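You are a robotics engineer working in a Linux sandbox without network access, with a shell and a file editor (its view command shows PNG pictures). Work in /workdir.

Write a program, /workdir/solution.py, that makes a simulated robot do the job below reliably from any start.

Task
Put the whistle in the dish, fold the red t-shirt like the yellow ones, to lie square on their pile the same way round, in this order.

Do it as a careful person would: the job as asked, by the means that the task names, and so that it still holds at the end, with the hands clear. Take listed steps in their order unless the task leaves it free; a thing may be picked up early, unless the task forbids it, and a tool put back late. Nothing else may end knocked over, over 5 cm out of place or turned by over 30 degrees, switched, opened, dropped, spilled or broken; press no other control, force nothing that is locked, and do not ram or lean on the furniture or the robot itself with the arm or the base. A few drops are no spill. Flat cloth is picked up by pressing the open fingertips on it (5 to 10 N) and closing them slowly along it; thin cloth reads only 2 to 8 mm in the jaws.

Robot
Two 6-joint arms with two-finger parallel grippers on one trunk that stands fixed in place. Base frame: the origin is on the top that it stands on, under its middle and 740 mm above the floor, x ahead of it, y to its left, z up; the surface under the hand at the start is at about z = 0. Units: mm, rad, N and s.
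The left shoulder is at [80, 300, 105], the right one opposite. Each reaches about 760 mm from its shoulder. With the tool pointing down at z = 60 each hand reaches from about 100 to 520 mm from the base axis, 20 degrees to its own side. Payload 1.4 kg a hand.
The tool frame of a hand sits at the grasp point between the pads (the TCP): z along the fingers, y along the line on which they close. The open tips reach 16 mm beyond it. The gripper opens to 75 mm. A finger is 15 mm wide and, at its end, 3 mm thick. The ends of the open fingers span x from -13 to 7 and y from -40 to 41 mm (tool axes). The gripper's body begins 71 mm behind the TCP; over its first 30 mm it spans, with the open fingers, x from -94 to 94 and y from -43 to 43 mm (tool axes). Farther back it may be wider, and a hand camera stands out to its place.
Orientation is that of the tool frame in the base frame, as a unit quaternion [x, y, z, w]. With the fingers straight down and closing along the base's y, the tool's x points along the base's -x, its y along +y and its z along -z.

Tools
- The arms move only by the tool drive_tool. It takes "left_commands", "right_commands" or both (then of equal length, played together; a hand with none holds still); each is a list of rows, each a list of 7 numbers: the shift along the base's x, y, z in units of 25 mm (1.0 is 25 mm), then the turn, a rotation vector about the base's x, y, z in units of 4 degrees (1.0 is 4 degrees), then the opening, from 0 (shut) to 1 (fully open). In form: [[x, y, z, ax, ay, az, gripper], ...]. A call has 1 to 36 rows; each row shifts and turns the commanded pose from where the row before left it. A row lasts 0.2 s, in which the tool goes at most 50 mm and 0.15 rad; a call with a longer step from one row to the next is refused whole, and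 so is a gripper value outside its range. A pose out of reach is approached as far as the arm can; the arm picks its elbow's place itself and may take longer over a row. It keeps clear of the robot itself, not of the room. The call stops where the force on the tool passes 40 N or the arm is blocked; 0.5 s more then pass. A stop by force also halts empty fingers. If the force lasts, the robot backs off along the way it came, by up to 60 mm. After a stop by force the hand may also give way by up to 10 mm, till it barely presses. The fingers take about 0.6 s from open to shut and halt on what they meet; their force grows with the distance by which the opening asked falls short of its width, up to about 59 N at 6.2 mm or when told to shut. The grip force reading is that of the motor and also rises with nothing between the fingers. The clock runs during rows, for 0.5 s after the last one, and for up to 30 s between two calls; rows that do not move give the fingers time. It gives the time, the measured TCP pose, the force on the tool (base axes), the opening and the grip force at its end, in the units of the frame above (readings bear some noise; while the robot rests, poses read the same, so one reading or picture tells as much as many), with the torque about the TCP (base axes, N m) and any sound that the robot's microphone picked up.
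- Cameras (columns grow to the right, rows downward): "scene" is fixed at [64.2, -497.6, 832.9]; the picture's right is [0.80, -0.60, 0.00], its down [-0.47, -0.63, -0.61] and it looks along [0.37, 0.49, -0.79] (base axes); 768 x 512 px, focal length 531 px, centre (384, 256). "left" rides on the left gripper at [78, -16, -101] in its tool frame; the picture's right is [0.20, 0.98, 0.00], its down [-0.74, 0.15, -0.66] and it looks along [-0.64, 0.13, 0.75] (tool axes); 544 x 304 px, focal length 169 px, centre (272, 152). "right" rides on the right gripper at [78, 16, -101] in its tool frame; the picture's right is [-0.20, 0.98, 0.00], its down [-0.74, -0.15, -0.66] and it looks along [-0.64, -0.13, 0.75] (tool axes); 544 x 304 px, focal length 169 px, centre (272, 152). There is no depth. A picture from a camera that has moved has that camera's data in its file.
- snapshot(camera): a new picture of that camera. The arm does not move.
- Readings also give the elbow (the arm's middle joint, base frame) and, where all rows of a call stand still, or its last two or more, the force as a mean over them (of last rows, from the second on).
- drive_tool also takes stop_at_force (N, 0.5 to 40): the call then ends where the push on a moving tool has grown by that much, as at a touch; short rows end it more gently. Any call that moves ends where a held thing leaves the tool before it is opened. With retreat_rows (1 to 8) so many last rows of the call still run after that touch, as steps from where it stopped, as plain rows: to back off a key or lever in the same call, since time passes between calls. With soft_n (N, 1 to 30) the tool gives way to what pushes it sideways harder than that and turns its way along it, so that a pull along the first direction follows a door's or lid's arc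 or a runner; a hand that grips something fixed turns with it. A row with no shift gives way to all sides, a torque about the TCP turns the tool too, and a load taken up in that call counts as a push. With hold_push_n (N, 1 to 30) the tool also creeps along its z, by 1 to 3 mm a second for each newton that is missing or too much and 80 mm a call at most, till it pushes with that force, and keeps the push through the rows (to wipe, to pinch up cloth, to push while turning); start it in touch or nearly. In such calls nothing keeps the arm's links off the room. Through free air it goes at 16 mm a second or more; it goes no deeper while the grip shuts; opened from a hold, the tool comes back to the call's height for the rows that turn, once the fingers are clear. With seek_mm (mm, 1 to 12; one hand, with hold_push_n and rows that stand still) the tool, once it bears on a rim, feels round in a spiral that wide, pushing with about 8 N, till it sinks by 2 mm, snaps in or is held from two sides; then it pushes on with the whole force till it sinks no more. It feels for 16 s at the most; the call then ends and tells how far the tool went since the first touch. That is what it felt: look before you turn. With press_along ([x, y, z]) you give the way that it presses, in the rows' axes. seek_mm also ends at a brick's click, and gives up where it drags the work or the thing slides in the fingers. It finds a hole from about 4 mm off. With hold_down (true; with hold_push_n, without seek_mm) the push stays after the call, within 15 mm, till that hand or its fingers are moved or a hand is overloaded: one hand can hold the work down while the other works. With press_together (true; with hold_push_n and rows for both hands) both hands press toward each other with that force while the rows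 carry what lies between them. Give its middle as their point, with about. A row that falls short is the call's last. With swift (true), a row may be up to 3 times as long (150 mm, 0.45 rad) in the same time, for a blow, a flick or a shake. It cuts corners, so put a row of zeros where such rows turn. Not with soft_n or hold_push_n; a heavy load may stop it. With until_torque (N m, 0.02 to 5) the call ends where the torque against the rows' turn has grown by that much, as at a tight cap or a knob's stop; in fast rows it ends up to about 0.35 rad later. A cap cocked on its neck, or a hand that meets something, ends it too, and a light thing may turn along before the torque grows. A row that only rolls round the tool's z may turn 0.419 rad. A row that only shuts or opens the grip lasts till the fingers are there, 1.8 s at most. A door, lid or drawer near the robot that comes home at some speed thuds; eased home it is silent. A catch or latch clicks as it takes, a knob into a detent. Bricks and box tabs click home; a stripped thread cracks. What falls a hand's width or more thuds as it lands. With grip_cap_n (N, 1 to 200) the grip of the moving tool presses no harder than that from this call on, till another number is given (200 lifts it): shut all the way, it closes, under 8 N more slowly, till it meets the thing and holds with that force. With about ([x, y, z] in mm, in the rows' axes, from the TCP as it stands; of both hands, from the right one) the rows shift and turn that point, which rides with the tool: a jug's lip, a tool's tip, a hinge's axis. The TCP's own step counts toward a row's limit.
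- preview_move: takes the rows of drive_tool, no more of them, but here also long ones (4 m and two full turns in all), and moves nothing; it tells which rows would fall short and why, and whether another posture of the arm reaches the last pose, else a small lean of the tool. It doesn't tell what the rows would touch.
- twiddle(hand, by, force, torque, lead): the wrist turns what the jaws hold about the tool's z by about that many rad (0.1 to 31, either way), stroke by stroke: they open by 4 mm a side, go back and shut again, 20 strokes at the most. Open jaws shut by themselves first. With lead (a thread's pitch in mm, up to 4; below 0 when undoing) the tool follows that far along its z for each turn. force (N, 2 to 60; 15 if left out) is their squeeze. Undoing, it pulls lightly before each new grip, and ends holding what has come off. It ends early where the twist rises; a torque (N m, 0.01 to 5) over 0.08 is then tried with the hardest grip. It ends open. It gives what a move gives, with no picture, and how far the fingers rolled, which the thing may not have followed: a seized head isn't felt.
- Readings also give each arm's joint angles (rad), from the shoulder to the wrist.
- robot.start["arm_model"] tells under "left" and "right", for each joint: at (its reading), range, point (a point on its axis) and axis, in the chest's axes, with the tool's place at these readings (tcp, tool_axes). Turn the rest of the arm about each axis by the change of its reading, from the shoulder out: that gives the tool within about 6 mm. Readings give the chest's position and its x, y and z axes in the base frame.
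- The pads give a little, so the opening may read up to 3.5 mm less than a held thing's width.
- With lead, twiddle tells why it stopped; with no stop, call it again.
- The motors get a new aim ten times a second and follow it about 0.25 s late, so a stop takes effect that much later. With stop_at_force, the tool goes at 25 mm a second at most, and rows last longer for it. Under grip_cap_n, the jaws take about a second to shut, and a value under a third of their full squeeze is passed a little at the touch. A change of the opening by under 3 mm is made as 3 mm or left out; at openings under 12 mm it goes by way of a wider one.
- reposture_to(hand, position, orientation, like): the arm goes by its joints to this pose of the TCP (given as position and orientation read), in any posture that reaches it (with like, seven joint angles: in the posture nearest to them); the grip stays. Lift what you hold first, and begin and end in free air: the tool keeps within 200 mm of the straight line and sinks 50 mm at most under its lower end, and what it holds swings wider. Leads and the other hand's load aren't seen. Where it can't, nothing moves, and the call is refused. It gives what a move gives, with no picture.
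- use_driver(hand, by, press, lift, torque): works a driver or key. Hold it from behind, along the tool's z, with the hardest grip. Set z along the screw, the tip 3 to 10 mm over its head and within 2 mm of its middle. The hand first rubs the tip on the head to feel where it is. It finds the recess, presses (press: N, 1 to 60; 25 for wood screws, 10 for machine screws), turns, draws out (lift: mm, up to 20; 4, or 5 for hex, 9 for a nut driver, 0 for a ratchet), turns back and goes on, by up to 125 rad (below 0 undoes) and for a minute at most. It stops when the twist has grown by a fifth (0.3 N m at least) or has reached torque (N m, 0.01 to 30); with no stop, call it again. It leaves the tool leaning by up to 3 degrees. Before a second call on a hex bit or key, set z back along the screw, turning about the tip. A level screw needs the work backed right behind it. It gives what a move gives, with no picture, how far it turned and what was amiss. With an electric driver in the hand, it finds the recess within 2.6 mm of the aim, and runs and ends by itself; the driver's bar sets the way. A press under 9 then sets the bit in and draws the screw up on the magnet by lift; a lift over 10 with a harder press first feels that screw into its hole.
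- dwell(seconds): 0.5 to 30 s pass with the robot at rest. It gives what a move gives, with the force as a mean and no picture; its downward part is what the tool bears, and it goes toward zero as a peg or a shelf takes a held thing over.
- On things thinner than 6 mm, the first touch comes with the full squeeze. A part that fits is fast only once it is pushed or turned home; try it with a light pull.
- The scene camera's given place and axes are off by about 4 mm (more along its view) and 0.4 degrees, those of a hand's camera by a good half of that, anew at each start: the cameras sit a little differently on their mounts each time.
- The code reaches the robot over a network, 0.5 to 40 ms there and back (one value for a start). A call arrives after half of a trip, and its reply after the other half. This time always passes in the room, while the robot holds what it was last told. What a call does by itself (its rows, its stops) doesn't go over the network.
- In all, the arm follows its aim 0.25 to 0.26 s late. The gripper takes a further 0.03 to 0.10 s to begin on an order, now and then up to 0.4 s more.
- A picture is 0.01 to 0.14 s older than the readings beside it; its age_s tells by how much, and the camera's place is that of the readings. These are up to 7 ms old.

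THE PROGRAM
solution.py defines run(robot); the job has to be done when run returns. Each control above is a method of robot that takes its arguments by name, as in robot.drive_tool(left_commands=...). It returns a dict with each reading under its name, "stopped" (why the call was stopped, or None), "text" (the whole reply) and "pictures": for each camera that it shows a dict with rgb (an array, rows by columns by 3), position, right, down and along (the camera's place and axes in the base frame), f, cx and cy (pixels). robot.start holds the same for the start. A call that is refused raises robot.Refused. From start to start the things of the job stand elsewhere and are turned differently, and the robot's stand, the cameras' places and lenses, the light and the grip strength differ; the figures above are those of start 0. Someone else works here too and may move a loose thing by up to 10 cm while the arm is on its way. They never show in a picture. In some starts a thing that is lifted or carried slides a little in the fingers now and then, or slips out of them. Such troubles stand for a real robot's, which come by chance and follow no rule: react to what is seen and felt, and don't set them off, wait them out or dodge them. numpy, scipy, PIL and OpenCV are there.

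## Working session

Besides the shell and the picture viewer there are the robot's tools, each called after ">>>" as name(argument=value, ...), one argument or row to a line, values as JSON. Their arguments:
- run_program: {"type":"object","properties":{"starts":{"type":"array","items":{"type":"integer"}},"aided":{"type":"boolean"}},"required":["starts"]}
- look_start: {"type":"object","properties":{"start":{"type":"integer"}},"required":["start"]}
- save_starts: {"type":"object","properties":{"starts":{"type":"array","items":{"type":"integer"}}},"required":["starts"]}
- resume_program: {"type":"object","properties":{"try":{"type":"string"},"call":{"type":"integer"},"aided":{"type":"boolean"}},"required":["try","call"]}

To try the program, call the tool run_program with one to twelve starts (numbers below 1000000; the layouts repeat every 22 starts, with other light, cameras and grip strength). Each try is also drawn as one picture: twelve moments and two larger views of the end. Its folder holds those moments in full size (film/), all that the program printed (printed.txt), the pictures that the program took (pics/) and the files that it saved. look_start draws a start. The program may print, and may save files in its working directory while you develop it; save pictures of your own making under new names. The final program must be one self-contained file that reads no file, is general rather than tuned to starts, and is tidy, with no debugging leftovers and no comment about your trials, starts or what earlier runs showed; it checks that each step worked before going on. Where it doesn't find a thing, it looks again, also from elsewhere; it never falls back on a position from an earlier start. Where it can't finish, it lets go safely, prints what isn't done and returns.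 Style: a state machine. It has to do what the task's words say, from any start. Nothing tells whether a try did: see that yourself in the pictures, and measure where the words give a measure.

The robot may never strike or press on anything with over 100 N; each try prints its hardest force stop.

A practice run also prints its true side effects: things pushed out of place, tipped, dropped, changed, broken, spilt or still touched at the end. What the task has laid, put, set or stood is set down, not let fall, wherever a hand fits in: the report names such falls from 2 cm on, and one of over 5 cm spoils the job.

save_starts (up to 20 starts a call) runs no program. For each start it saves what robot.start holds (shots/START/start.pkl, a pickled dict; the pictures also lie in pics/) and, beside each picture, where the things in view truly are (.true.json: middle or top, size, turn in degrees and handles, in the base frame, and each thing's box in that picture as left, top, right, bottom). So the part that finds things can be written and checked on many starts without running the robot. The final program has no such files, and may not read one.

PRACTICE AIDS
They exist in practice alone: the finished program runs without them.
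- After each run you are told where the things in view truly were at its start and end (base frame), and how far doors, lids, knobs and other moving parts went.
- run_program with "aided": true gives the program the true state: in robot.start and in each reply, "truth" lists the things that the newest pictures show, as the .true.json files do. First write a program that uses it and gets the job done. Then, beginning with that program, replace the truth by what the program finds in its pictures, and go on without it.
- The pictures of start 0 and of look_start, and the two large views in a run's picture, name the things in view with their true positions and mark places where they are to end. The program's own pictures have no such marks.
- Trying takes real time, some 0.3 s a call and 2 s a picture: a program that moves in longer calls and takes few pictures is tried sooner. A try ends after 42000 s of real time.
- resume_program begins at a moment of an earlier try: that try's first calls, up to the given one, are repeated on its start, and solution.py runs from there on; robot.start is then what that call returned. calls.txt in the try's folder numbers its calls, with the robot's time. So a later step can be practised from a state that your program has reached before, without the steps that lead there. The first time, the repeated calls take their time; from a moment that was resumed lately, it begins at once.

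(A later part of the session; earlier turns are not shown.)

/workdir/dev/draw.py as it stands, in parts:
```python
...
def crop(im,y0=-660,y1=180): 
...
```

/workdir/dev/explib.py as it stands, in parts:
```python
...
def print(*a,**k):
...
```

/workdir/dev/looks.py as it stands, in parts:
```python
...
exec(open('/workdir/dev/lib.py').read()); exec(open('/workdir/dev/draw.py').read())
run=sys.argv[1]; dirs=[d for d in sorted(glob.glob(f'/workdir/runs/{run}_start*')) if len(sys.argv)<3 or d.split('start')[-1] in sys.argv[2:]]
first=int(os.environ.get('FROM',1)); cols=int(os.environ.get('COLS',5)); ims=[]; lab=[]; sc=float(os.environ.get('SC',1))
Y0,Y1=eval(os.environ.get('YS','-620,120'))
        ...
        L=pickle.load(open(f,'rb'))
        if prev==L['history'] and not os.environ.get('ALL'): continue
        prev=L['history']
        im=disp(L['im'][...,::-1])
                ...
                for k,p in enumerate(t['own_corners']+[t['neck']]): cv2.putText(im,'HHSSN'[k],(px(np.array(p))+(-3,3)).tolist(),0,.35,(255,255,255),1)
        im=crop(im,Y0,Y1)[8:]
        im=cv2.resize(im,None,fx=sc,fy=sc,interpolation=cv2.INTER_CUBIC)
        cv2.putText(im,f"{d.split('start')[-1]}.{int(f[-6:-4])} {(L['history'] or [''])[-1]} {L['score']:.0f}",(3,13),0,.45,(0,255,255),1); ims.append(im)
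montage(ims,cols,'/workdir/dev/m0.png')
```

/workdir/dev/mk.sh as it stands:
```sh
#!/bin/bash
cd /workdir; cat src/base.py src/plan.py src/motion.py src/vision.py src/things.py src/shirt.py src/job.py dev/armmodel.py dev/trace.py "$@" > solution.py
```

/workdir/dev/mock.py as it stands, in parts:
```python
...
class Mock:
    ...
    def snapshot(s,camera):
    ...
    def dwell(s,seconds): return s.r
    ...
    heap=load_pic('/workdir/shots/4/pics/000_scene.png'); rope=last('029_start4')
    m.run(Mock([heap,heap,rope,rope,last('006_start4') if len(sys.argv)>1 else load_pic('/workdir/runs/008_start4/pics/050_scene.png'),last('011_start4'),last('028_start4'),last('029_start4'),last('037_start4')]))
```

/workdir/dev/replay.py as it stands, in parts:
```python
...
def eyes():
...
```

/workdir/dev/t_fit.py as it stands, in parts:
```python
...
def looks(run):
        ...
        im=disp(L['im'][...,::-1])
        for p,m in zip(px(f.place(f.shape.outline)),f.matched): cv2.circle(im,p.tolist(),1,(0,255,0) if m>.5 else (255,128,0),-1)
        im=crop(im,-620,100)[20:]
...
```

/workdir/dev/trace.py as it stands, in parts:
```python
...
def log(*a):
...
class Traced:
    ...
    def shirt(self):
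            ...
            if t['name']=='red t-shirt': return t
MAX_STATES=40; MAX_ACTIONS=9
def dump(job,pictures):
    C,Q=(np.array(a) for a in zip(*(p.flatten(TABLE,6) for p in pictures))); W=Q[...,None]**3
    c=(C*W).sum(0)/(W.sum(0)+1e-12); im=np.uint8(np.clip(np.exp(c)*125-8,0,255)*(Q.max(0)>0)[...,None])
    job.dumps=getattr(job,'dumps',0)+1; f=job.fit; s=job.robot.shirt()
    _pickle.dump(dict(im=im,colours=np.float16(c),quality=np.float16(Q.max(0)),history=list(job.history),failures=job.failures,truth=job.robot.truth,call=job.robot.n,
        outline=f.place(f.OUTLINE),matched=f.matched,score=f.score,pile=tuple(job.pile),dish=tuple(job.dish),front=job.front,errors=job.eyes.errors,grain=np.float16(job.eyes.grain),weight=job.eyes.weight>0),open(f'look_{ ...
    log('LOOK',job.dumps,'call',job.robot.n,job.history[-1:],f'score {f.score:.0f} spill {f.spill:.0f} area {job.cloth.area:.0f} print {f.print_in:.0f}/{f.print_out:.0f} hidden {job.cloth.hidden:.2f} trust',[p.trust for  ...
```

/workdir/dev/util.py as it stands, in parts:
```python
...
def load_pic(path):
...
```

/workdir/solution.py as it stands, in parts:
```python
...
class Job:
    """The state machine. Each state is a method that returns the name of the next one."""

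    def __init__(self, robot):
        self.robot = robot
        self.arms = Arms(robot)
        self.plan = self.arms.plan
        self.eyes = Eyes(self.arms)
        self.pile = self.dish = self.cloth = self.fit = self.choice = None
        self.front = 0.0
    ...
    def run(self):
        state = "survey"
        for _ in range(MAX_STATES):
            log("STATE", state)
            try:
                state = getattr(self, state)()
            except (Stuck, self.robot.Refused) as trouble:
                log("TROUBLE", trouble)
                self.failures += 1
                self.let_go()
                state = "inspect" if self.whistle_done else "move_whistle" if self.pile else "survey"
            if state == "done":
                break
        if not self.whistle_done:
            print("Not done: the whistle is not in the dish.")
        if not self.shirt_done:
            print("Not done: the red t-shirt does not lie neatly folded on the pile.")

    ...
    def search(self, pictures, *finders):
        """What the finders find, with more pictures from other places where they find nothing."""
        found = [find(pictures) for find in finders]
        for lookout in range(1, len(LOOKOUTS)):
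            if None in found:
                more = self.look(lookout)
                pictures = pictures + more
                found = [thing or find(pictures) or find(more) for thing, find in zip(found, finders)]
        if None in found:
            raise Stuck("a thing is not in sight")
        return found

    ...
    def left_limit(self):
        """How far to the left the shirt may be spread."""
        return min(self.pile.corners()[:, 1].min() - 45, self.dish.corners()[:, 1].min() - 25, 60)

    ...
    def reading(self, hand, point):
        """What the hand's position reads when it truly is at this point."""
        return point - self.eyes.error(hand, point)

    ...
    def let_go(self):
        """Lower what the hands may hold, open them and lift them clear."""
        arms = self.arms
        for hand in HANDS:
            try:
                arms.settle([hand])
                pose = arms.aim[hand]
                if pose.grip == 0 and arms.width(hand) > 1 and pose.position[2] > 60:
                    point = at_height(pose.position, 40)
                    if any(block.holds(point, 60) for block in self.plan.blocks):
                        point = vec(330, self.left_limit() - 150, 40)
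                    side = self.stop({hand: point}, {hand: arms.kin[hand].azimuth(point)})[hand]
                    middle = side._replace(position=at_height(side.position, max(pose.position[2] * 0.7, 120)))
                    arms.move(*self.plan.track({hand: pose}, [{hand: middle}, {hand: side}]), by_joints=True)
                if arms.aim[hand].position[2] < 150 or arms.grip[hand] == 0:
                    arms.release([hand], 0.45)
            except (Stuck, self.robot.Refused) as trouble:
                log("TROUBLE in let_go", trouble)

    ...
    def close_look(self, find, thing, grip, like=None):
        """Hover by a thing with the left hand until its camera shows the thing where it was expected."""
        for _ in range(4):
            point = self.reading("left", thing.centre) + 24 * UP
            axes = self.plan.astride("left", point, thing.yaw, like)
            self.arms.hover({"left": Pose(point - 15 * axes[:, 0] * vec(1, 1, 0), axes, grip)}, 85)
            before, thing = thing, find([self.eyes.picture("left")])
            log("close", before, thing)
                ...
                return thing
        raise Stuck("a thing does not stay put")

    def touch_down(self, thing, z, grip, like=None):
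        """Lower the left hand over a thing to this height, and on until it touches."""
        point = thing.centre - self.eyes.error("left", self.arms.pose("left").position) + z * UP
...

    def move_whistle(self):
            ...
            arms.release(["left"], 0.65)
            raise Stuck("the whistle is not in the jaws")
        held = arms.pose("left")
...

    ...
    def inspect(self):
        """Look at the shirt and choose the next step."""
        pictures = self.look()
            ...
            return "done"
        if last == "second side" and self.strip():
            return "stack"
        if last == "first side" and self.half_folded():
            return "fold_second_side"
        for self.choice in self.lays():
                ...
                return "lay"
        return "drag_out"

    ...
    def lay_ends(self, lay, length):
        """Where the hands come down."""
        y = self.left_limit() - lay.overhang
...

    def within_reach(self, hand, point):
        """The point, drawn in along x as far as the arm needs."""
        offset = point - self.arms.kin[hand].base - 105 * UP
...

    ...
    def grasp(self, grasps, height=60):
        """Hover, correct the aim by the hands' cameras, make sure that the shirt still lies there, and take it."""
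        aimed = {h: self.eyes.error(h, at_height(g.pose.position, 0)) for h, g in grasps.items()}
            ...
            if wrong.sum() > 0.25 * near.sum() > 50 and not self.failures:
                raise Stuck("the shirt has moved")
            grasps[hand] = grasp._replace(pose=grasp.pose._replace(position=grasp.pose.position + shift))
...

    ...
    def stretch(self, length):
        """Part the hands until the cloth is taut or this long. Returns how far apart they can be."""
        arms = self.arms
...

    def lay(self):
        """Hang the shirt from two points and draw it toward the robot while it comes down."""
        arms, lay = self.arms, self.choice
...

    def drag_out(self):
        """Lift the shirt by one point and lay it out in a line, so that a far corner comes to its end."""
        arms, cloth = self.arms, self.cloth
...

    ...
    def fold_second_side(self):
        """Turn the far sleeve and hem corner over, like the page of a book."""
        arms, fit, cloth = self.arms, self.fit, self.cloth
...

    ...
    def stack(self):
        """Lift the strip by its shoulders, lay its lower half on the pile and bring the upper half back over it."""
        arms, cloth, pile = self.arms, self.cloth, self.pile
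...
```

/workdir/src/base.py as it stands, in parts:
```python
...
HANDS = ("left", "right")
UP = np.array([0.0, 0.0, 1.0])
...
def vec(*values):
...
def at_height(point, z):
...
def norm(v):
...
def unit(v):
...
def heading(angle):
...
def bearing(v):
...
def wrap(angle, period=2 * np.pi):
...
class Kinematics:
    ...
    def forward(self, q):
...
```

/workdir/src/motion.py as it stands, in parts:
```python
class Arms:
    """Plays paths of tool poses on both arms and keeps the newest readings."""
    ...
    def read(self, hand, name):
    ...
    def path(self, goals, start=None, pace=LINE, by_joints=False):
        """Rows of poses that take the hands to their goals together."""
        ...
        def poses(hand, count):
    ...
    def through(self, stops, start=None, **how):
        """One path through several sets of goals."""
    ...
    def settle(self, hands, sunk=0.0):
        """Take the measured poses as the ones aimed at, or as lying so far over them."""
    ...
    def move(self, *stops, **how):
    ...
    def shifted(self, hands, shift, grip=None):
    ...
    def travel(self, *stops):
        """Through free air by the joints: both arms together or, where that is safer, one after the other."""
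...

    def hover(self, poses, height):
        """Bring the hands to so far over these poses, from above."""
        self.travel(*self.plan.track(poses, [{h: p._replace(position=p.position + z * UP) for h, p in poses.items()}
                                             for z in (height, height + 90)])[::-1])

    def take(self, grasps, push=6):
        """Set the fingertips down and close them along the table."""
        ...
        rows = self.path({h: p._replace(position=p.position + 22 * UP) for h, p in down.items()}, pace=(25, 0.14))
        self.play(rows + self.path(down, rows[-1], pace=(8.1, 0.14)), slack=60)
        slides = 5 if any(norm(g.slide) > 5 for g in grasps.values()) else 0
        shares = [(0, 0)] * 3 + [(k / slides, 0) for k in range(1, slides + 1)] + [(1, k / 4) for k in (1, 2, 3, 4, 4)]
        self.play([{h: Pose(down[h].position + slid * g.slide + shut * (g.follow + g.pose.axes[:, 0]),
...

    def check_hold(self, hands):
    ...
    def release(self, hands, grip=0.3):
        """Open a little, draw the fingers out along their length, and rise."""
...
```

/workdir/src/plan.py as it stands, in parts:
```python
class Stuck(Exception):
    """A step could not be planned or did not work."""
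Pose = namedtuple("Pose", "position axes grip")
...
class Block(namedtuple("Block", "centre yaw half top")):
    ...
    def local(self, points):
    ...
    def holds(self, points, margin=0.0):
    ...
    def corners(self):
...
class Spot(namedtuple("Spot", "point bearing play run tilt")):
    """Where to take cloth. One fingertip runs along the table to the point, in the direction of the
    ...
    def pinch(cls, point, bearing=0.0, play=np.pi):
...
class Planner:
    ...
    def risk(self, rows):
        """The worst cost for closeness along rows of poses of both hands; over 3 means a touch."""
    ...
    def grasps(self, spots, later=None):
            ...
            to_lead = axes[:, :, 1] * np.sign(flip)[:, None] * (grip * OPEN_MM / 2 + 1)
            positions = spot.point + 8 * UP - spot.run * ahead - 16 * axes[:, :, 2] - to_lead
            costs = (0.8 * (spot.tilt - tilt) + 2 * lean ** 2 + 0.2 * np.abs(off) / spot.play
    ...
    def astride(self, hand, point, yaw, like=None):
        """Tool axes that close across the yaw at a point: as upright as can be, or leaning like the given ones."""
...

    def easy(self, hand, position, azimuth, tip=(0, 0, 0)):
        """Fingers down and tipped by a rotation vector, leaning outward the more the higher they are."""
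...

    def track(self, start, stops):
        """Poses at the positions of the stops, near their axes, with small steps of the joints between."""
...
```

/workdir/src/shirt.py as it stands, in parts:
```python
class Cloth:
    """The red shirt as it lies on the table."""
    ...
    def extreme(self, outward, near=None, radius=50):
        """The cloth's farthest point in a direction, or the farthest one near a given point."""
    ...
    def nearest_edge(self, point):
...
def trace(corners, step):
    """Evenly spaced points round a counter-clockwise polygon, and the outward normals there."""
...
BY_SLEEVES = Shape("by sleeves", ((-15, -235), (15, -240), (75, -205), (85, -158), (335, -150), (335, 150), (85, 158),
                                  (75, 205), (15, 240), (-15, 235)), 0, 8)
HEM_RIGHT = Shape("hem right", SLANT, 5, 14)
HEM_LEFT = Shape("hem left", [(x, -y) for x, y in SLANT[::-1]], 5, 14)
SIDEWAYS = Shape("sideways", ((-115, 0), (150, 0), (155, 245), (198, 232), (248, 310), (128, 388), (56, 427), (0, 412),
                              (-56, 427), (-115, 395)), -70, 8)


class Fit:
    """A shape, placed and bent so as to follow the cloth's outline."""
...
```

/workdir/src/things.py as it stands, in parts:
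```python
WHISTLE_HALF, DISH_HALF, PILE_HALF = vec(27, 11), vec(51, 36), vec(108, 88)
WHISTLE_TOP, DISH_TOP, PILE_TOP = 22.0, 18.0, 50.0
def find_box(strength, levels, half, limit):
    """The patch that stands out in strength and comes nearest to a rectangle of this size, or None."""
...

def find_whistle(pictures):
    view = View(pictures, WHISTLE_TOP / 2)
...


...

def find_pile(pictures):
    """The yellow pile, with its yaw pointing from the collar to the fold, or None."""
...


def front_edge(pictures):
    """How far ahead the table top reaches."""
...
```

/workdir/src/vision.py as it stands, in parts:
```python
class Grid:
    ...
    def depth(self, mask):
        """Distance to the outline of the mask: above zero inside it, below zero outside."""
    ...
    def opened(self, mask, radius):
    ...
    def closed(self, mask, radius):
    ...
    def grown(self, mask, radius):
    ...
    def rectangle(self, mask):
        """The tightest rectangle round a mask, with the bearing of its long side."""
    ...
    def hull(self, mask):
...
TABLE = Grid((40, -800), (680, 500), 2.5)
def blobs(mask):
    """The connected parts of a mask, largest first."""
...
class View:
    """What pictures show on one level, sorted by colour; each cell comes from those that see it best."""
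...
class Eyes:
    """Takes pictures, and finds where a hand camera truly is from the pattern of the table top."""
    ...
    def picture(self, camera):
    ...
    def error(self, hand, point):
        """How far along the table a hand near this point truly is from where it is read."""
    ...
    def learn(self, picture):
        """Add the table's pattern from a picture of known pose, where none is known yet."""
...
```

View /workdir/dev/m0.png

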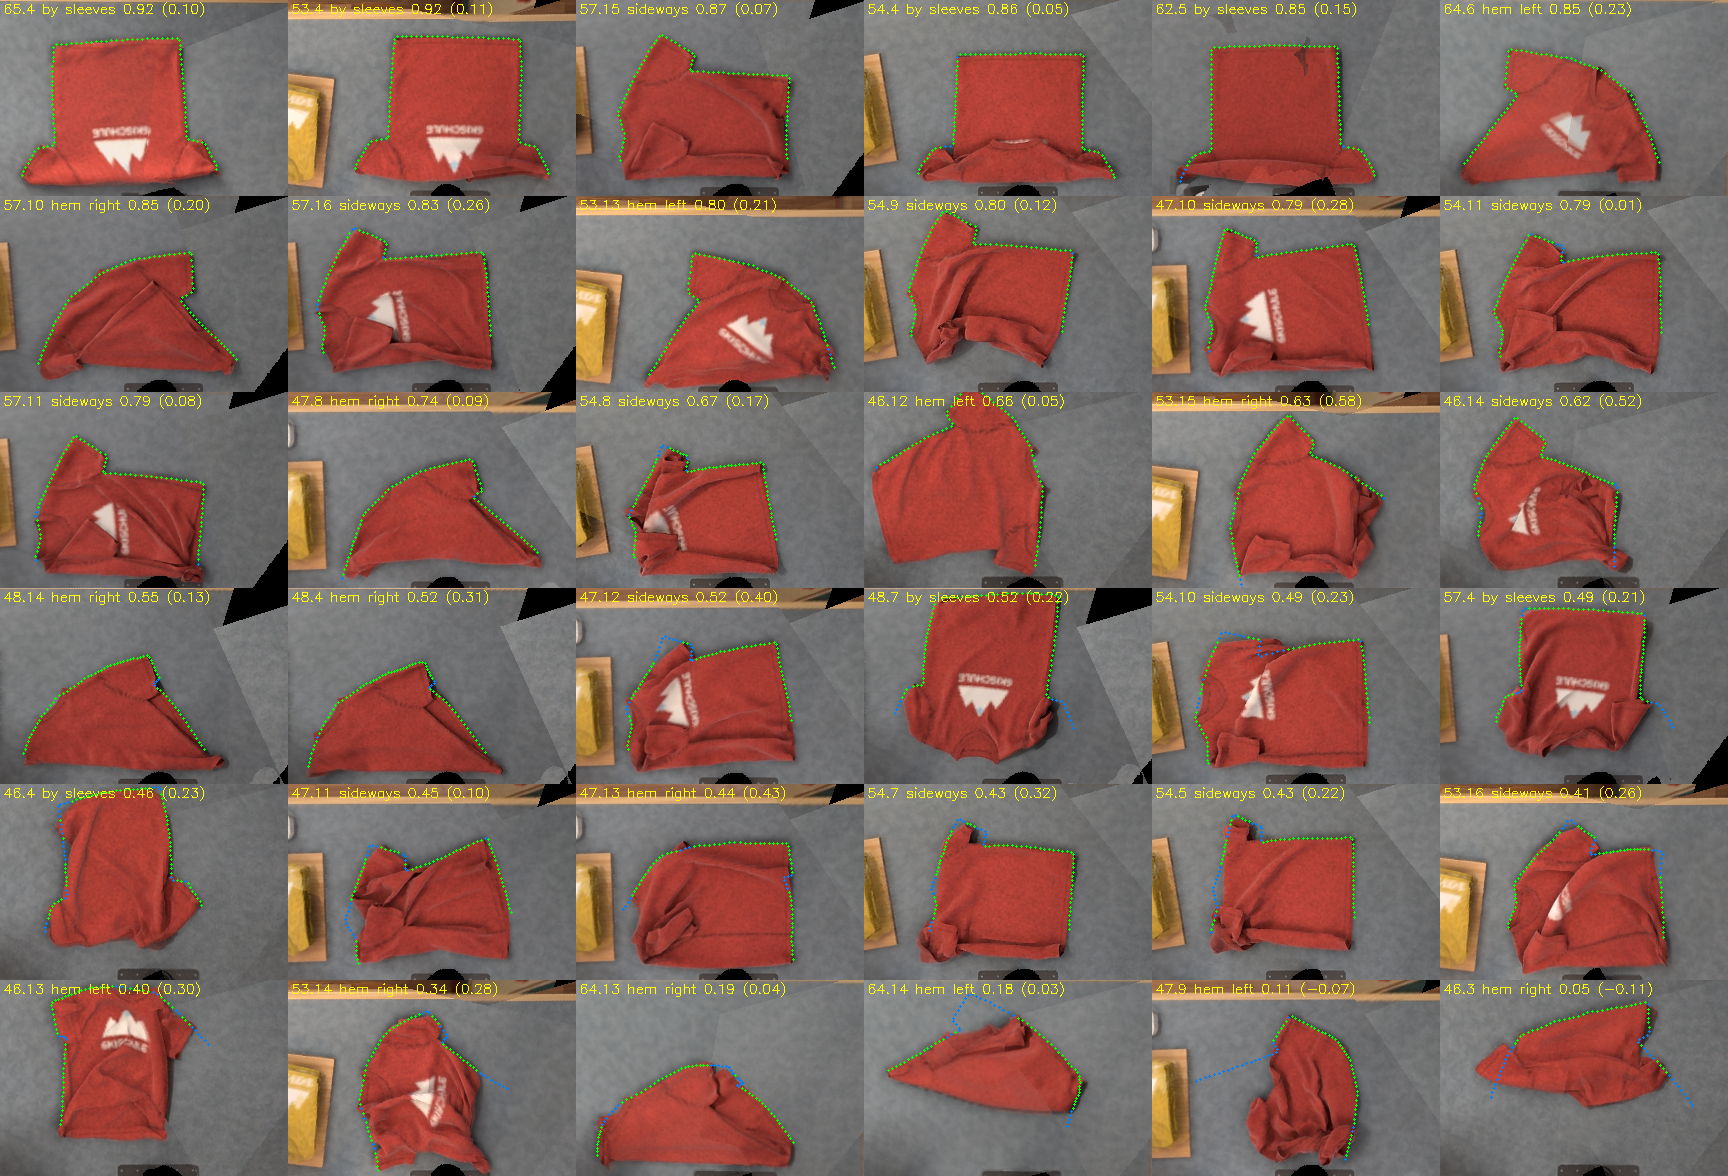

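```bash
cd /workdir; cp src/job.py dev/job_038.py; python3 - <<'E'
s=open('src/motion.py').read()
s=s.replace("""        self.play(rows + self.path(down, rows[-1], pace=(8.1, 0.14)), slack=60)
""","""        self.play(rows + self.path(down, rows[-1], pace=(8.1, 0.14)), slack=50)
""")
s=s.replace("shares = [(0, 0)] * 3 +","shares = [(0, 0)] * 7 +")
open('src/motion.py','w').write(s)
s=open('src/plan.py').read()
s=s.replace("positions = spot.point + 8 * UP - spot.run","positions = spot.point + 4 * UP - spot.run")
open('src/plan.py','w').write(s)

s=open('src/things.py').read()
a=s.index('def find_whistle'); b=s.index('def find_pile')
s=s[:a]+'''def find_whistle(pictures, area):
    view = View(pictures, WHISTLE_TOP / 2)
    cloth = TABLE.grown(TABLE.opened(view.red | view.yellow, 20), 12)
    strength = np.where(area & view.seen & ~cloth, view.warmth, 9)
    box = find_box(strength, np.arange(0.25, 1.3, 0.1), WHISTLE_HALF, 17)
    return box and box._replace(top=WHISTLE_TOP)


def find_dish(pictures, area):
    view = View(pictures, DISH_TOP - 2)
    cloth = TABLE.closed(TABLE.opened(view.red | view.yellow, 15), 60)
    box = find_box(view.whiteness * (area & ~cloth), np.arange(0.08, 0.6, 0.05), DISH_HALF, 11)
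    return box and box._replace(top=DISH_TOP)


'''+s[b:]
a=s.index('def find_pile'); b=s.index('def front_edge')
s=s[:a]+'''def footprint(pictures, colour, levels, area):
    """The rectangle that a thick flat thing of this colour covers on all of the levels, or None."""
    parts = [blobs(TABLE.closed(TABLE.opened(getattr(View(pictures, z), colour) & area, 4), 15)) for z in levels]
    common = all(parts) and np.all([TABLE.hull(part[0]) for part in parts], axis=0)
    return TABLE.rectangle(common) if np.any(common) else None


def find_pile(pictures, area):
    """The yellow pile, with its yaw pointing from the collar to the fold, or None."""
    box = footprint(pictures, "yellow", (PILE_TOP - 4, 14), area)
    if box is None or np.abs(box.half - PILE_HALF).max() > 14:
        return None
    view = View(pictures, PILE_TOP - 4)
    printed = box.local(TABLE.points[box.holds(TABLE.points, -20) & view.seen & ~view.yellow])[:, 0]
    return box._replace(yaw=wrap(box.yaw + np.pi * (printed.mean() < 0)), top=PILE_TOP) if len(printed) else None


'''+s[b:]
open('src/things.py','w').write(s)
E
cat > src/job.py <<'E'


X, Y = vec(1, 0, 0), vec(0, 1, 0)
LOOKOUTS = ({"left": vec(0.19, 0.05, 0.91, 1.38, 0.93, -1.7), "right": vec(-1.25, -0.16, 1.25, 1.38, -0.39, 1.66)},
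            {"left": vec(-0.3, -0.2, 1.1, 1.38, 0.5, -1.5), "right": vec(-0.26, -0.23, 1.18, 1.31, 0.09, 1.72)},
            {"left": vec(0.75, -0.2, 1.1, 1.38, 0.3, -1.6), "right": vec(-1.6, -0.3, 1.3, 1.38, -0.2, 1.6)})
FOLD_U = 92.0

# A way to hang the shirt from two spots and lay it out again. length: between the hands, at most;
# drop: how far it hangs down; overhang: how far it reaches past the left hand; flap: what the right hand turns over.
Lay = namedtuple("Lay", "name spots length drop overhang flap", defaults=(0,))


class Job:
    """The state machine. Each state is a method that returns the name of the next one."""

    def __init__(self, robot):
        self.robot = robot
        self.arms = Arms(robot)
        self.plan = self.arms.plan
        self.eyes = Eyes(self.arms)
        self.pile = self.dish = self.whistle = self.held = self.cloth = self.fit = self.choice = None
        self.front = 0.0
        self.history = []
        self.failures = 0
        self.whistle_done = self.shirt_done = False

    def run(self):
        state = "survey"
        for _ in range(MAX_STATES):
            log("STATE", state)
            try:
                state = getattr(self, state)()
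            except (Stuck, self.robot.Refused) as trouble:
                log("TROUBLE", trouble)
                self.failures += 1
                state = self.recover()
            if state == "done" or self.failures > 10:
                break
        self.let_go()
        if not self.whistle_done:
            print("Not done: the whistle is not in the dish.")
        if not self.shirt_done:
            print("Not done: the red t-shirt does not lie neatly folded on the pile.")

    def recover(self):
        if self.held and self.arms.width("left") > 10 and self.failures < 6:
            return "place_whistle"
        self.let_go()
        return "inspect" if self.whistle_done else "find_whistle" if self.pile else "survey"

    # ---- Looking

    def look(self, lookout=0):
        self.arms.travel({h: Pose(*self.arms.kin[h].forward(q), 0.0 if h == "left" and self.held else 0.3)
                          for h, q in LOOKOUTS[lookout].items()})
        pictures = []
        for camera in ("scene",) + HANDS:
            pictures.append(self.eyes.picture(camera))
            self.eyes.learn(pictures[-1])
        return pictures

    def table(self):
        return TABLE.points[..., 0] < self.front - 12

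    def free_table(self):
        return self.table() & ~self.pile.holds(TABLE.points, 40)

    def search(self, find, area, pictures):
        """Find a thing, with more pictures from other places where need be."""
        thing = find(pictures, area)
        for lookout in range(1, len(LOOKOUTS)):
            if thing is None:
                more = self.look(lookout)
                pictures = pictures + more
                thing = find(pictures, area) or find(more, area) or find(more[1:], area)
        if thing is None:
            raise Stuck("a thing is not in sight")
        return thing

    def keep_off(self):
        self.plan.blocks = [self.pile._replace(half=self.pile.half + 12, top=PILE_TOP + 5), self.dish]

    def left_limit(self):
        """How far to the left the shirt may be spread."""
        return min(self.pile.corners()[:, 1].min() - 45, self.dish.corners()[:, 1].min() - 25, 60)

    def survey(self):
        self.eyes.learn(self.eyes.picture("scene"))
        pictures = self.look()
        self.front = front_edge(pictures)
        self.pile = self.search(find_pile, self.table(), pictures)
        log("pile", self.pile, "front", self.front)
        return "find_whistle"

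    # ---- Moving

    def reading(self, hand, point):
        """What the hand's position reads when it truly is at this point."""
        return point - self.eyes.error(hand, point)

    def stop(self, points, azimuths, tips=None):
        return {h: Pose(self.reading(h, p), self.plan.easy(h, p, azimuths[h], (tips or {}).get(h, 0)), 0.0)
                for h, p in points.items()}

    def let_go(self):
        """Lower what the hands may hold, open them and lift them clear."""
        arms = self.arms
        for hand in HANDS:
            try:
                arms.settle([hand])
                pose = arms.aim[hand]
                if pose.grip == 0 and arms.width(hand) > 1 and pose.position[2] > 50:
                    point = at_height(self.whistle.centre, 22) if self.held else at_height(pose.position, 40)
                    if not self.held and any(block.holds(point, 60) for block in self.plan.blocks):
                        point = vec(330, self.left_limit() - (60 if hand == "left" else 220), 40)
                    low = self.stop({hand: point}, {hand: arms.kin[hand].azimuth(point)})[hand]
                    middle = low._replace(position=at_height(low.position, max(pose.position[2] * 0.7, 140)))
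                    arms.move(*self.plan.track({hand: pose}, [{hand: middle}, {hand: low}]), by_joints=True)
                if arms.aim[hand].position[2] < 150 or arms.grip[hand] == 0:
                    arms.release([hand], 0.45)
            except (Stuck, self.robot.Refused) as trouble:
                log("TROUBLE in let_go", trouble)
        self.held = None

    # ---- The whistle

    def close_look(self, find, thing, grip, height):
        """Hover by a thing with the left hand until its camera shows the thing where it was expected."""
        for _ in range(4):
            point = self.reading("left", thing.centre) + 24 * UP
            axes = self.plan.astride("left", point, thing.yaw, self.held and self.held.axes)
            self.arms.hover({"left": Pose(point - 15 * axes[:, 0] * vec(1, 1, 0), axes, grip)}, height)
            area = self.free_table() & (norm(TABLE.points - thing.centre) < 190)
            pictures = [self.eyes.picture("left")]
            found = find(pictures, area) or find(pictures + [self.eyes.picture("scene")], area)
            log("close", thing, found)
            if found and norm(found.centre - thing.centre) < 25 and abs(wrap(found.yaw - thing.yaw, np.pi)) < 0.35:
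                return found
            thing = found or self.search(find, self.free_table(), self.look())
            if not found and self.failures:
                return thing
        raise Stuck("a thing does not stay put")

    def touch_down(self, thing, z, grip):
        """Lower the left hand over a thing to this height, and on until it touches."""
        point = thing.centre - self.eyes.error("left", self.arms.pose("left").position) + z * UP
        pose = Pose(point, self.plan.astride("left", point, thing.yaw, self.held and self.held.axes), grip)
        self.arms.hover({"left": pose}, 45, 0 if self.arms.pose("left").position[2] < 200 else 90)
        self.arms.move({"left": pose._replace(position=point + 5 * UP)}, pace=(10, 0.14))
        self.arms.play([{"left": self.arms.aim["left"]}] * 7, hold_push_n=3, press_along=[0, 0, -1])
        self.arms.settle(["left"], 6.0)

    def find_whistle(self):
        pictures = self.look()
        self.dish = self.search(find_dish, self.free_table(), pictures)
        self.whistle = self.search(find_whistle, self.free_table(), pictures)
        self.keep_off()
        log("whistle", self.whistle, "dish", self.dish)
        self.whistle_done = self.dish.holds(self.whistle.centre, -18)
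        if not self.whistle_done:
            return "pick_whistle"
        self.failures = 0
        return "inspect"

    def pick_whistle(self):
        arms = self.arms
        self.whistle = self.close_look(find_whistle, self.whistle, 0.65, 85)
        self.touch_down(self.whistle, 16, 0.65)
        arms.move(arms.shifted(["left"], 3 * UP))
        arms.play([{"left": arms.aim["left"]._replace(grip=0.0)}], grip_cap_n=20)
        if not 10 < arms.width("left") < 30:
            arms.release(["left"], 0.65)
            raise Stuck("the whistle is not in the jaws")
        self.held = arms.pose("left")
        arms.move(arms.shifted(["left"], 35 * UP), pace=(20, 0.14))
        return "place_whistle"

    def place_whistle(self):
        self.dish = self.close_look(find_dish, self.dish, 0.0, 135)
        self.arms.check_hold(["left"])
        self.touch_down(self.dish, self.held.position[2] + 4, 0.0)
        self.held = None
        self.arms.release(["left"], 0.42)
        return "find_whistle"

    # ---- Spreading the shirt

    def inspect(self):
        """Look at the shirt and choose the next step."""
        pictures = self.look()
        self.pile = find_pile(pictures, self.table()) or self.pile
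        self.dish = find_dish(pictures, self.free_table()) or self.dish
        self.keep_off()
        self.cloth = Cloth(View(pictures, 6))
        for lookout in range(1, len(LOOKOUTS)):
            if self.cloth.hidden > 0.06:
                pictures += self.look(lookout)
                self.cloth = Cloth(View(pictures, 6))
        self.fit = max((Fit(self.cloth, shape) for shape in SHAPES), key=lambda fit: fit.score)
        last = self.history[-1] if self.history and self.failures < 3 else None
        dump(self, pictures)
        if last == "stack":
            log("ON PILE", footprint(pictures, "red", (PILE_TOP + 4, PILE_TOP + 16), self.table()), self.pile)
            return "done"
        if last == "second side" and self.strip():
            return "stack"
        if last == "first side" and self.half_folded():
            return "fold_second_side"
        if len(self.history) >= MAX_ACTIONS:
            return "done"
        for self.choice in self.lays():
            if self.can_lay(self.choice):
                return "lay"
        return "drag_out"

    def did(self, name):
        self.history.append(name)
        self.failures = 0
        return "inspect"

    def spot(self, edge, inward=None, depth=27, **how):
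        inward = self.cloth.inward(edge) if inward is None else inward
        return Spot.edge(edge + (depth + 4 * self.failures) * inward, bearing(inward), **how)

    def corner(self, place, outward):
        """The spot for the cloth's corner near a place of the fitted shape."""
        return self.spot(self.cloth.extreme(self.fit.rotation @ unit((*outward, 0)), self.fit.place(vec(*place, 0))))

    def edge(self, place):
        return self.spot(self.cloth.nearest_edge(self.fit.place(vec(*place, 0))))

    def hem_corner(self):
        """The spot for the far hem corner, taken from the side."""
        return self.spot(self.cloth.nearest_edge(self.fit.place(vec(150, 24, 0))), -self.fit.rotation[:, 0], 24,
                         play=0.3, tilt=0.15)

    def lays(self):
        """Ways to go on from how the shirt lies, the best first."""
        fit, cloth, history = self.fit, self.cloth, self.history
        shape = fit.shape if fit.score > 0.4 and self.failures < 3 else None

        def spots(left, right):
            return {"left": left, "right": right}

        if shape is SIDEWAYS and cloth.face_up and fit.score > 0.72:
            hold = spots(Spot.pinch(fit.place(vec(FOLD_U, 378, 0)), bearing(fit.rotation[:, 0]), 0.3), self.hem_corner())
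            yield Lay("first side", hold, (hold["left"].point - hold["right"].point) @ fit.rotation[:, 1] + 6, 340, 85, 34)
        if shape is SIDEWAYS and history[-4:] != ["side"] * 4:
            for place in ((120, 392), (90, 408)):
                yield Lay("side", spots(self.edge(place), self.corner((150, 0), (1, -1))), 375, 355, 65)
        if shape is HEM_RIGHT:
            for place in ((268, 295), (255, 325), (240, 355)):
                yield Lay("side", spots(self.edge(place), self.corner((0, 0), (-0.3, -1))), 390, 345, 60)
        if shape is BY_SLEEVES:
            yield Lay("diagonal", spots(self.corner((0, 238), (-0.2, 1)), self.corner((335, -150), (1, -1))), 480, 295, 30)
        if shape is HEM_LEFT:
            yield Lay("sleeves", spots(self.corner((285, -130), (1, 1)), self.corner((0, -490), (-0.5, -1))), 480, 335, 30)
        if history[-2:] == ["drag"] * 2 and self.failures < 3:
            left, right = cloth.ends()
            if norm(left - right) > 400:
                yield Lay("ends", spots(self.spot(left), self.spot(right)), 480, 330, 30)

    def lay_ends(self, lay, length):
        """Where the hands come down."""
        y = min(self.left_limit() - lay.overhang, -65 if lay.flap else np.inf)
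        x = 60 + np.sqrt(max(120 ** 2 - (y - length + 300) ** 2, 68 ** 2))
        return {"left": vec(x, y, 30), "right": vec(x, y - length, 30 + lay.flap)}

    def within_reach(self, hand, point):
        """The point, drawn in along x as far as the arm needs."""
        offset = point - self.arms.kin[hand].base - 105 * UP
        return point - X * max(offset[0] - np.sqrt(max(695 ** 2 - offset[1] ** 2 - offset[2] ** 2, 100 ** 2)), 0)

    def plan_lift(self, lay):
        spots = {h: s._replace(point=self.reading(h, s.point)) for h, s in lay.spots.items()}
        span = lay.spots["left"].point - lay.spots["right"].point
        swing = wrap(np.pi / 2 - bearing(span))
        ends = self.lay_ends(lay, lay.length)
        slack = max(lay.length - norm(span), 0) / 2
        tops = {h: vec(410, ends[h][1] + sign * slack, ends[h][2] + lay.drop + 45) for h, sign in zip(HANDS, (-1, 1))}
        grasps, cost = self.plan.grasps(spots, {h: (tops[h], swing) for h in HANDS})
        stops = self.plan.track({h: g.pose for h, g in grasps.items()}, [
            self.stop({h: at_height(lay.spots[h].point * (1 - s) + tops[h] * s, 30 + (tops[h][2] - 30) * rise) for h in HANDS},
                      {h: grasps[h].azimuth + swing * s for h in HANDS})
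            for s, rise in ((0.02, 0.1), (0.15, 0.35), (0.35, 0.6), (0.55, 0.8), (0.8, 0.95), (1, 1))])
        return grasps, stops, {h: grasps[h].azimuth + swing for h in HANDS}, cost + self.plan.risk(stops)

    def can_lay(self, lay):
        if any(spot.point[0] > self.front - 20 for spot in lay.spots.values()):
            return False
        try:
            cost = self.plan_lift(lay)[-1]
        except Stuck:
            cost = np.inf
        log("option", lay.name, [s.point.round()[:2] for s in lay.spots.values()], round(cost, 2))
        return cost < 3.5

    def grasp(self, grasps, height=60):
        """Hover, correct the aim by the hands' cameras, make sure that the shirt still lies there, and take it."""
        aimed = {h: self.eyes.error(h, at_height(g.pose.position, 0)) for h, g in grasps.items()}
        self.arms.hover({h: g.pose for h, g in grasps.items()}, height)
        for hand, grasp in grasps.items():
            view = View([self.eyes.picture(hand)], 6)
            near = view.seen & (norm(TABLE.points - grasp.pose.position) < 130) & (np.abs(self.cloth.depth) > 22)
            wrong = near & (view.red != self.cloth.mask) & ~TABLE.grown(self.cloth.print, 15)
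            shift = aimed[hand] - self.eyes.error(hand, self.arms.pose(hand).position)
            log("  aim", hand, shift.round(), "wrong", round(wrong.sum() / max(near.sum(), 1), 2), near.sum())
            if wrong.sum() > 0.25 * near.sum() > 50 and not self.failures:
                raise Stuck("the shirt has moved")
            grasps[hand] = grasp._replace(pose=grasp.pose._replace(position=grasp.pose.position + shift))
        self.arms.take(grasps)

    def lift(self, stops, pace):
        self.arms.play(self.arms.path(stops[0], by_joints=True), slack=80)
        self.arms.settle(stops[0])
        self.arms.move(*stops[1:], pace=pace, by_joints=True)
        self.arms.check_hold(stops[0])

    def span(self):
        left, right = (self.arms.pose(h).position for h in HANDS)
        return norm(left + self.eyes.error("left", left) - right - self.eyes.error("right", right))

    def stretch(self, length):
        """Part the hands until the cloth is taut or this long. Returns how far apart they can be."""
        arms = self.arms
        while (before := self.span()) < length - 8:
            step = min((length - before) / 2, 13)
            arms.move({h: arms.aim[h]._replace(position=arms.aim[h].position + sign * step * Y)
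                       for h, sign in zip(HANDS, (1, -1))})
            pull = (arms.read("right", "force") - arms.read("left", "force"))[1] / 2
            if pull > 8 or self.span() - before < 2 or (pull > 2.4 and self.span() - before < 1.5 * step):
                return self.span() - 8
        return min(self.span(), length)

    def lay(self):
        """Hang the shirt from two points and draw it toward the robot while it comes down."""
        arms, lay = self.arms, self.choice
        grasps, stops, azimuths, _ = self.plan_lift(lay)
        self.grasp(grasps)
        self.lift(stops, (70, 0.25))
        length = lay.length if lay.flap else self.stretch(lay.length)
        ends = self.lay_ends(lay, length)
        x = min(self.within_reach(h, p + vec(lay.drop + 70, 0, lay.drop + 30))[0] for h, p in ends.items())
        rise = vec(min(x, self.front + 30) - ends["left"][0], 0, lay.drop + 30)
        log("lay", length, ends, rise)
        stops = [self.stop({h: p + rise * s for h, p in ends.items()}, azimuths) for s in (1, 0.75, 0.5, 0.25, 0)]
        if lay.flap:
            stops += [self.stop({**ends, "right": ends["right"] + vec((lay.flap + 15) * np.sin(a), 0, lay.flap * (np.cos(a) - 1))},
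                                azimuths, {"right": 0.4 * a * Y}) for a in (0.8, 1.57)]
        stops = self.plan.track(arms.aim, stops)
        rows = arms.path(stops[0], pace=(48, 0.2), by_joints=True)
        rows += rows[-1:] * 4
        arms.play(rows + arms.through(stops[1:], rows[-1], pace=(55, 0.22), by_joints=True))
        arms.check_hold(HANDS)
        arms.release(HANDS)
        return self.did(lay.name)

    def drag_out(self):
        """Lift the shirt by one point and lay it out in a line, so that a far corner comes to its end."""
        arms, cloth = self.arms, self.cloth
        if self.history and self.failures % 3 < 2:
            spot = self.spot(cloth.ends()[1], play=1.0)
        else:
            inner = TABLE.points[cloth.depth > min(28, cloth.depth.max() - 5)]
            inner = inner[inner[:, 0] < max(self.front - 60, inner[:, 0].min() + 5)]
            spot = Spot.pinch(inner[norm(inner - cloth.extreme(heading(2.0 * (len(self.history) + self.failures) - 1.5))).argmin()])
        end = vec(330, self.left_limit() - 45, 40)
        top = end + vec(0, -520, 520)
        grasps, _ = self.plan.grasps({"right": spot._replace(point=self.reading("right", spot.point))}, {"right": (top, 0)})
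        azimuth = {"right": grasps["right"].azimuth}
        up = [at_height(spot.point * (1 - s) + top * s, z) for s, z in ((0, 80), (0.1, 220), (0.4, 400), (1, top[2]))]
        stops = self.plan.track({"right": grasps["right"].pose}, [
            self.stop({"right": p}, azimuth) for p in up + [top + (end - top) * s for s in (0.25, 0.5, 0.75, 1)]])
        self.grasp(grasps, 100)
        self.lift(stops[:4], (90, 0.28))
        arms.move(*stops[4:], pace=(65, 0.25), by_joints=True)
        arms.check_hold(["right"])
        arms.release(["right"], 0.45)
        return self.did("drag")

    # ---- Folding

    def first_fold(self):
        """A point of the folded edge, the direction across the shirt, and how far in the collar's middle lies."""
        fit = self.fit
        near = [self.cloth.extreme(-fit.rotation[:, 0], fit.place(vec(-FOLD_U, v, 0)), 60) for v in (50, 340)]
        across = np.cross(unit(near[1] - near[0]), UP)
        return near[0], across, (fit.place(vec(0, 412, 0)) - near[0]) @ across

    def half_folded(self):
        if self.fit.shape is not SIDEWAYS or self.cloth.face_up:
            return False
        edge, across, collar = self.first_fold()
        hem = (self.fit.place(vec(150, 0, 0)) - edge) @ across
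        log("half", collar, hem, self.cloth.area)
        return self.fit.score > 0.68 and abs(collar - FOLD_U) < 22 and abs(hem - 150 - FOLD_U) < 28

    def fold_second_side(self):
        """Turn the far sleeve and hem corner over, like the page of a book."""
        arms, fit = self.arms, self.fit
        edge, across, collar = self.first_fold()
        width = np.clip(2 * collar, 172, 190)
        spots = {"left": Spot.pinch(fit.place(vec(205, 300, 0)), bearing(across), 0.4), "right": self.hem_corner()}
        goals = {h: s.point - 2 * across * ((s.point - edge) @ across - width) for h, s in spots.items()}
        goals["right"] -= 10 * across
        grasps, cost = self.plan.grasps({h: s._replace(point=self.reading(h, s.point)) for h, s in spots.items()},
                                        {h: (p, 0) for h, p in goals.items()})
        log("page", edge, [s.point.round() for s in spots.values()], goals, cost)
        stops = self.plan.track({h: g.pose for h, g in grasps.items()}, [
            self.stop({h: s.point + (goals[h] - s.point) * (1 - np.cos(a)) / 2
                       + (26 + 0.45 * norm(goals[h] - s.point) * np.sin(a)) * UP for h, s in spots.items()},
                      {h: g.azimuth for h, g in grasps.items()},
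                      dict.fromkeys(HANDS, np.cross(across, UP) * 0.7 * min(a / 2.6, 1)))
            for a in np.linspace(0, np.pi, 7)[1:]])
        self.grasp(grasps)
        self.lift(stops, (35, 0.2))
        arms.release(HANDS)
        return self.did("second side")

    def strip(self):
        box = TABLE.rectangle(self.cloth.mask)
        log("strip", box, self.cloth.area / 4 / box.half.prod())
        return 195 < box.half[0] < 230 and 80 < box.half[1] < 115 and self.cloth.area > 0.8 * 4 * box.half.prod()

    def stack(self):
        """Lift the strip by its shoulders, lay its lower half on the pile and bring the upper half back over it."""
        arms, cloth, pile = self.arms, self.cloth, self.pile
        box = TABLE.rectangle(cloth.mask)
        along = heading(box.yaw) * np.sign(heading(box.yaw)[1])
        across = np.cross(along, UP)
        free = 46
        hang = 2 * box.half[0] - free
        middle = box.centre + (box.half[0] - free) * along
        row = cloth.points[np.abs((cloth.points - middle) @ along + 25) < 15] @ across
        middle += across * ((row.min() + row.max()) / 2 - middle @ across)
        half = np.ptp(row) / 2 - 20
        spots = {h: Spot.edge(middle + sign * half * across, bearing(-along - 0.45 * sign * across), 0.4, 0.5)
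                 for h, sign in zip(HANDS, (-1, 1))}
        out, side = heading(pile.yaw), heading(pile.yaw + np.pi / 2)
        begin = bearing(-across)
        swing = wrap(bearing(side) - begin)
        grasps, cost = self.plan.grasps({h: s._replace(point=self.reading(h, s.point)) for h, s in spots.items()},
                                        {h: (pile.centre + sign * half * side, swing) for h, sign in zip(HANDS, (1, -1))})
        log("stack", [s.point.round() for s in spots.values()], hang, cost)

        def both(centre, share=1.0, tip=0.0):
            return self.stop({h: centre + sign * (half + 3) * heading(begin + swing * share) for h, sign in zip(HANDS, (1, -1))},
                             {h: g.azimuth + swing * share for h, g in grasps.items()}, dict.fromkeys(HANDS, -side * tip))

        def over(s, z):
            return pile.centre + s * out + (pile.top + z) * UP

        top, first = middle - 110 * along + (hang + pile.top + 40) * UP, -55
        far, last = over(first + 225, hang - 200), over(free - 119, 36)
        up = [both(middle + (top - middle) * s + 20 * (1 - s) * UP, 0) for s in (0.1, 0.3, 0.5, 0.75, 1)]
        go = [both(top + (over(first + 70, hang + 45) - top) * s, min(1.25 * s, 1)) for s in (0.2, 0.4, 0.6, 0.8, 1)]
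        go += [both(over(first + 30, hang + 40)), both(over(first, hang + 32))]
        down = [both(over(first + 10 + 215 * s, hang + 5 - 205 * s)) for s in np.linspace(0, 1, 6)]
        back = [both(far + (last - far) * s + 25 * np.sin(np.pi * s) * UP, 1, 0.5 * s) for s in np.linspace(0.2, 1, 5)]
        stops = self.plan.track({h: g.pose for h, g in grasps.items()}, up + go + down + back)
        self.grasp(grasps)
        self.lift(stops[:5], (45, 0.2))
        arms.move(*stops[5:12], pace=(30, 0.2), by_joints=True)
        arms.check_hold(HANDS)
        self.robot.dwell(seconds=0.5)
        for camera in ("scene",) + HANDS:
            self.robot.snapshot(camera=camera)
        arms.move(*stops[12:18], pace=(35, 0.2), by_joints=True)
        for camera in ("scene",) + HANDS:
            self.robot.snapshot(camera=camera)
        arms.move(*stops[18:], pace=(35, 0.2), by_joints=True)
        for camera in ("scene",) + HANDS:
            self.robot.snapshot(camera=camera)
        arms.release(HANDS)
        return self.did("stack")


def run(robot):
    Job(Traced(robot)).run()
E
python3 - <<'E'
import re
s=open('/workdir/src/shirt.py').read()
s=s.replace('''(-56, 427), (-115, 395)), -70, 8)
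''','''(-56, 427), (-115, 395)), -70, 8)
SHAPES = (BY_SLEEVES, HEM_RIGHT, HEM_LEFT, SIDEWAYS)
''')
open('/workdir/src/shirt.py','w').write(s)
s=open('/workdir/src/motion.py').read()
s=s.replace('''    def hover(self, poses, height):
        """Bring the hands to so far over these poses, from above."""
        self.travel(*self.plan.track(poses, [{h: p._replace(position=p.position + z * UP) for h, p in poses.items()}
                                             for z in (height, height + 90)])[::-1])''','''    def hover(self, poses, height, descent=90):
        """Bring the hands to so far over these poses, from above."""
        self.travel(*self.plan.track(poses, [{h: p._replace(position=p.position + z * UP) for h, p in poses.items()}
                                             for z in sorted({height, height + descent})])[::-1])''')
open('/workdir/src/motion.py','w').write(s)
s=open('/workdir/src/plan.py').read()
s=s.replace("def easy(self, hand, position, azimuth, tip=(0, 0, 0)):","def easy(self, hand, position, azimuth, tip=0):")
open('/workdir/src/plan.py','w').write(s)
s=open('/workdir/dev/trace.py').read()
s=s.replace("f.place(f.OUTLINE)","f.place(f.shape.outline)").replace("score=f.score,","score=f.score,shape=f.shape.name,")
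s=s.replace("f'score {f.score:.0f} spill {f.spill:.0f} area {job.cloth.area:.0f} print {f.print_in:.0f}/{f.print_out:.0f} hidden {job.cloth.hidden:.2f} trust',[p.trust for p in pictures],s and s.get('lies_open'))","f'{f.shape.name} {f.score:.2f} area {job.cloth.area:.0f} print {job.cloth.print.sum()*6.25:.0f} hidden {job.cloth.hidden:.2f} trust',[p.trust for p in pictures])")
s=s.replace("MAX_STATES=40; MAX_ACTIONS=9","MAX_STATES=60; MAX_ACTIONS=11")
open('/workdir/dev/trace.py','w').write(s)
s=open('/workdir/dev/looks.py').read()
s=s.replace("{L['score']:.0f}","> {L.get('shape','')} {L['score']:.2f}").replace("if prev==L['history'] and not os.environ.get('ALL'): continue","if prev==L['history'] and not os.environ.get('ALL'): continue\n        if not re.search(os.environ.get('ONLY',''),(L['history'] or [''])[-1]): prev=L['history']; continue").replace("run=sys.argv[1]","import re\nrun=sys.argv[1]").replace("im=crop(im,Y0,Y1)[8:]","im=crop(im,Y0,Y1)[16:]")
open('/workdir/dev/looks.py','w').write(s)
E
grep -n "snap.*scene" runs/038_start53/log.txt | sed -n '6,8p' | cut -c1-60; grep -B3 "LOOK 13 " runs/038_start53/log.txt | cut -c1-40; for x in "53 4" "53 13" "57 10" "57 15" "47 10"; do set -- $x; grep -B9 "LOOK $2 " runs/038_start$1/log.txt | grep "scene" | head -1| cut -c1-30; done; ls runs/038_start53/pics | head -5
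```

```text
54:[41] snap 17 scene {own_corners:[[254,-101,4],[359,-275,2
70:[53] snap 21 scene {own_corners:[[344,-546,2],[345,-340,1
92:[69] snap 26 scene {own_corners:[[473,-479,2],[477,-165,1
[188] snap 75 scene {own_corners:[[106,-
[189] snap 76 left 
[190] snap 77 right 
LOOK 13 call 190 [ends] score 1037 spill
[69] snap 26 scene {own_corner
[184] snap 72 scene {own_corne
[136] snap 52 scene {own_corne
[215] snap 89 scene {own_corne
[145] snap 53 scene {own_corne
000_left.json
000_left.png
000_right.json
000_right.png
000_scene.json
```

```bash
cd /workdir; ls runs/038_start53/pics | grep scene.png | tr '\n' ' ' | cut -c1-200; python3 - <<'E'
s=open('/workdir/dev/mock.py').read()
a=s.index("    m.run(Mock(")
s=s[:a]+"""    P=lambda r,n:load_pic(f'/workdir/runs/{r}/pics/{n:03d}_scene.png')
    m.run(Mock([heap,heap,rope,rope,P('038_start53',72),P('038_start53',26),P('038_start57',52),P('038_start57',89),P('038_start47',53),last('028_start4'),last('029_start4'),last('037_start4')]))
"""
open('/workdir/dev/mock.py','w').write(s)
E
dev/mk.sh; time python3 dev/mock.py; grep -v "^\[\|aim\|STATE" /tmp/mock/log.txt | cut -c1-200
```

```text
000_scene.png 001_scene.png 003_scene.png 007_scene.png 029_scene.png 033_scene.png 048_scene.png 063_scene.png 082_scene.png 095_scene.png 108_scene.png 121_scene.png 133_scene.png 145_scene.png 158_
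pile <306,215 0d 205x172> front 590
whistle <495,141 -52d 49x30> dish <512,269 -18d 103x71>
close <495,141 -52d 49x30> <488,143 -49d 54x25>
close <512,269 -18d 103x71> <500,277 -16d 83x67>
whistle <506,265 0d 55x22> dish <512,269 -18d 103x71>
LOOK 1 call 35 [] score 330 spill 0 area 32975 print 0/0 hidden 0.00 trust [1,1,1] 0.20
LOOK 2 call 47 [drag] score 832 spill 0 area 82881 print 0/0 hidden 0.00 trust [1,1,1] 0.20
option side up [[361,25],[350,-343]] 0.05
LOOK 3 call 60 [side up] score 832 spill 12 area 82875 print 0/0 hidden 0.00 trust [1,1,1] 0.20
option hem up [[350,-343],[199,-334]] inf
option hem down [[199,-334],[350,-343]] inf
option side turned up [[350,-343],[361,25]] inf
LOOK 4 call 72 [drag] score 937 spill 6 area 95750 print 1262/69 hidden 0.00 trust [1,1,1] 0.20
option side up [[286,-116],[181,-417]] 0.44
LOOK 5 call 86 [side up] score 1514 spill 0 area 126919 print 6800/44 hidden 0.00 trust [1,1,1] 0.20
option first side [[403,26],[385,-334]] 0.04
LOOK 6 call 99 [first side] score 1205 spill 62 area 117250 print 0/0 hidden 0.00 trust [1,1,1] 0.20
page [[167,-334,0],[162,49,0]] [[480,-49,0],[404,-338,0]] {left:[214,-52,0] right:[288,-339,0]} 0.95
LOOK 7 call 111 [second side] score 832 spill 12 area 82881 print 0/0 hidden 0.00 trust [1,1,1] 0.20
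strip <274,-147 87d 439x219> 0.86
stack [[205,29,0],[368,22,0]] 393 1.12
LOOK 8 call 127 [stack] score 476 spill 212 area 46375 print 2869/4750 hidden 0.02 trust [1,1,1] 0.20Traceback (most recent call last):
  File "/workdir/dev/mock.py", line 62, in <module>
    m.run(Mock([heap,heap,rope,rope,P('038_start53',72),P('038_start53',26),P('038_start57',52),P('038_start57',89),P('038_start47',53),last('028_start4'),last('029_start4'),last('037_start4')]))
                                    ~^^^^^^^^^^^^^^^^^^
  File "/workdir/dev/mock.py", line 61, in <lambda>
    P=lambda r,n:load_pic(f'/workdir/runs/{r}/pics/{n:03d}_scene.png')
                 ~~~~~~~~^^^^^^^^^^^^^^^^^^^^^^^^^^^^^^^^^^^^^^^^^^^^^
  File "/workdir/dev/util.py", line 5, in load_pic
    c=json.load(open(path[:-4]+'.json'))
                ~~~~^^^^^^^^^^^^^^^^^^^
FileNotFoundError: [Errno 2] No such file or directory: '/workdir/runs/038_start53/pics/072_scene.json'

real	0m0.736s
user	0m0.753s
sys	0m0.071s
```

```bash
cd /workdir; ls runs/038_start53/pics | grep scene.png | tr '\n' ' ' | cut -c200-; for s in 57 47; do ls runs/038_start$s/pics | grep scene.png | sed 's/_scene.png//' | tr '\n' ' '; echo; done; grep -c snap runs/038_start53/log.txt; ls runs/038_start53/pics/*.png | wc -l
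```

```text
_scene.png 173_scene.png 186_scene.png 205_scene.png 209_scene.png 213_scene.png 228_scene.png 246_scene.png 263_scene.png 
000 001 003 007 029 033 048 063 079 091 097 114 128 142 160 176 188 200 204 208 220 224 228 244 258 
000 001 003 007 028 032 047 062 079 090 101 116 135 152 170 184 200 216 
92
95
```

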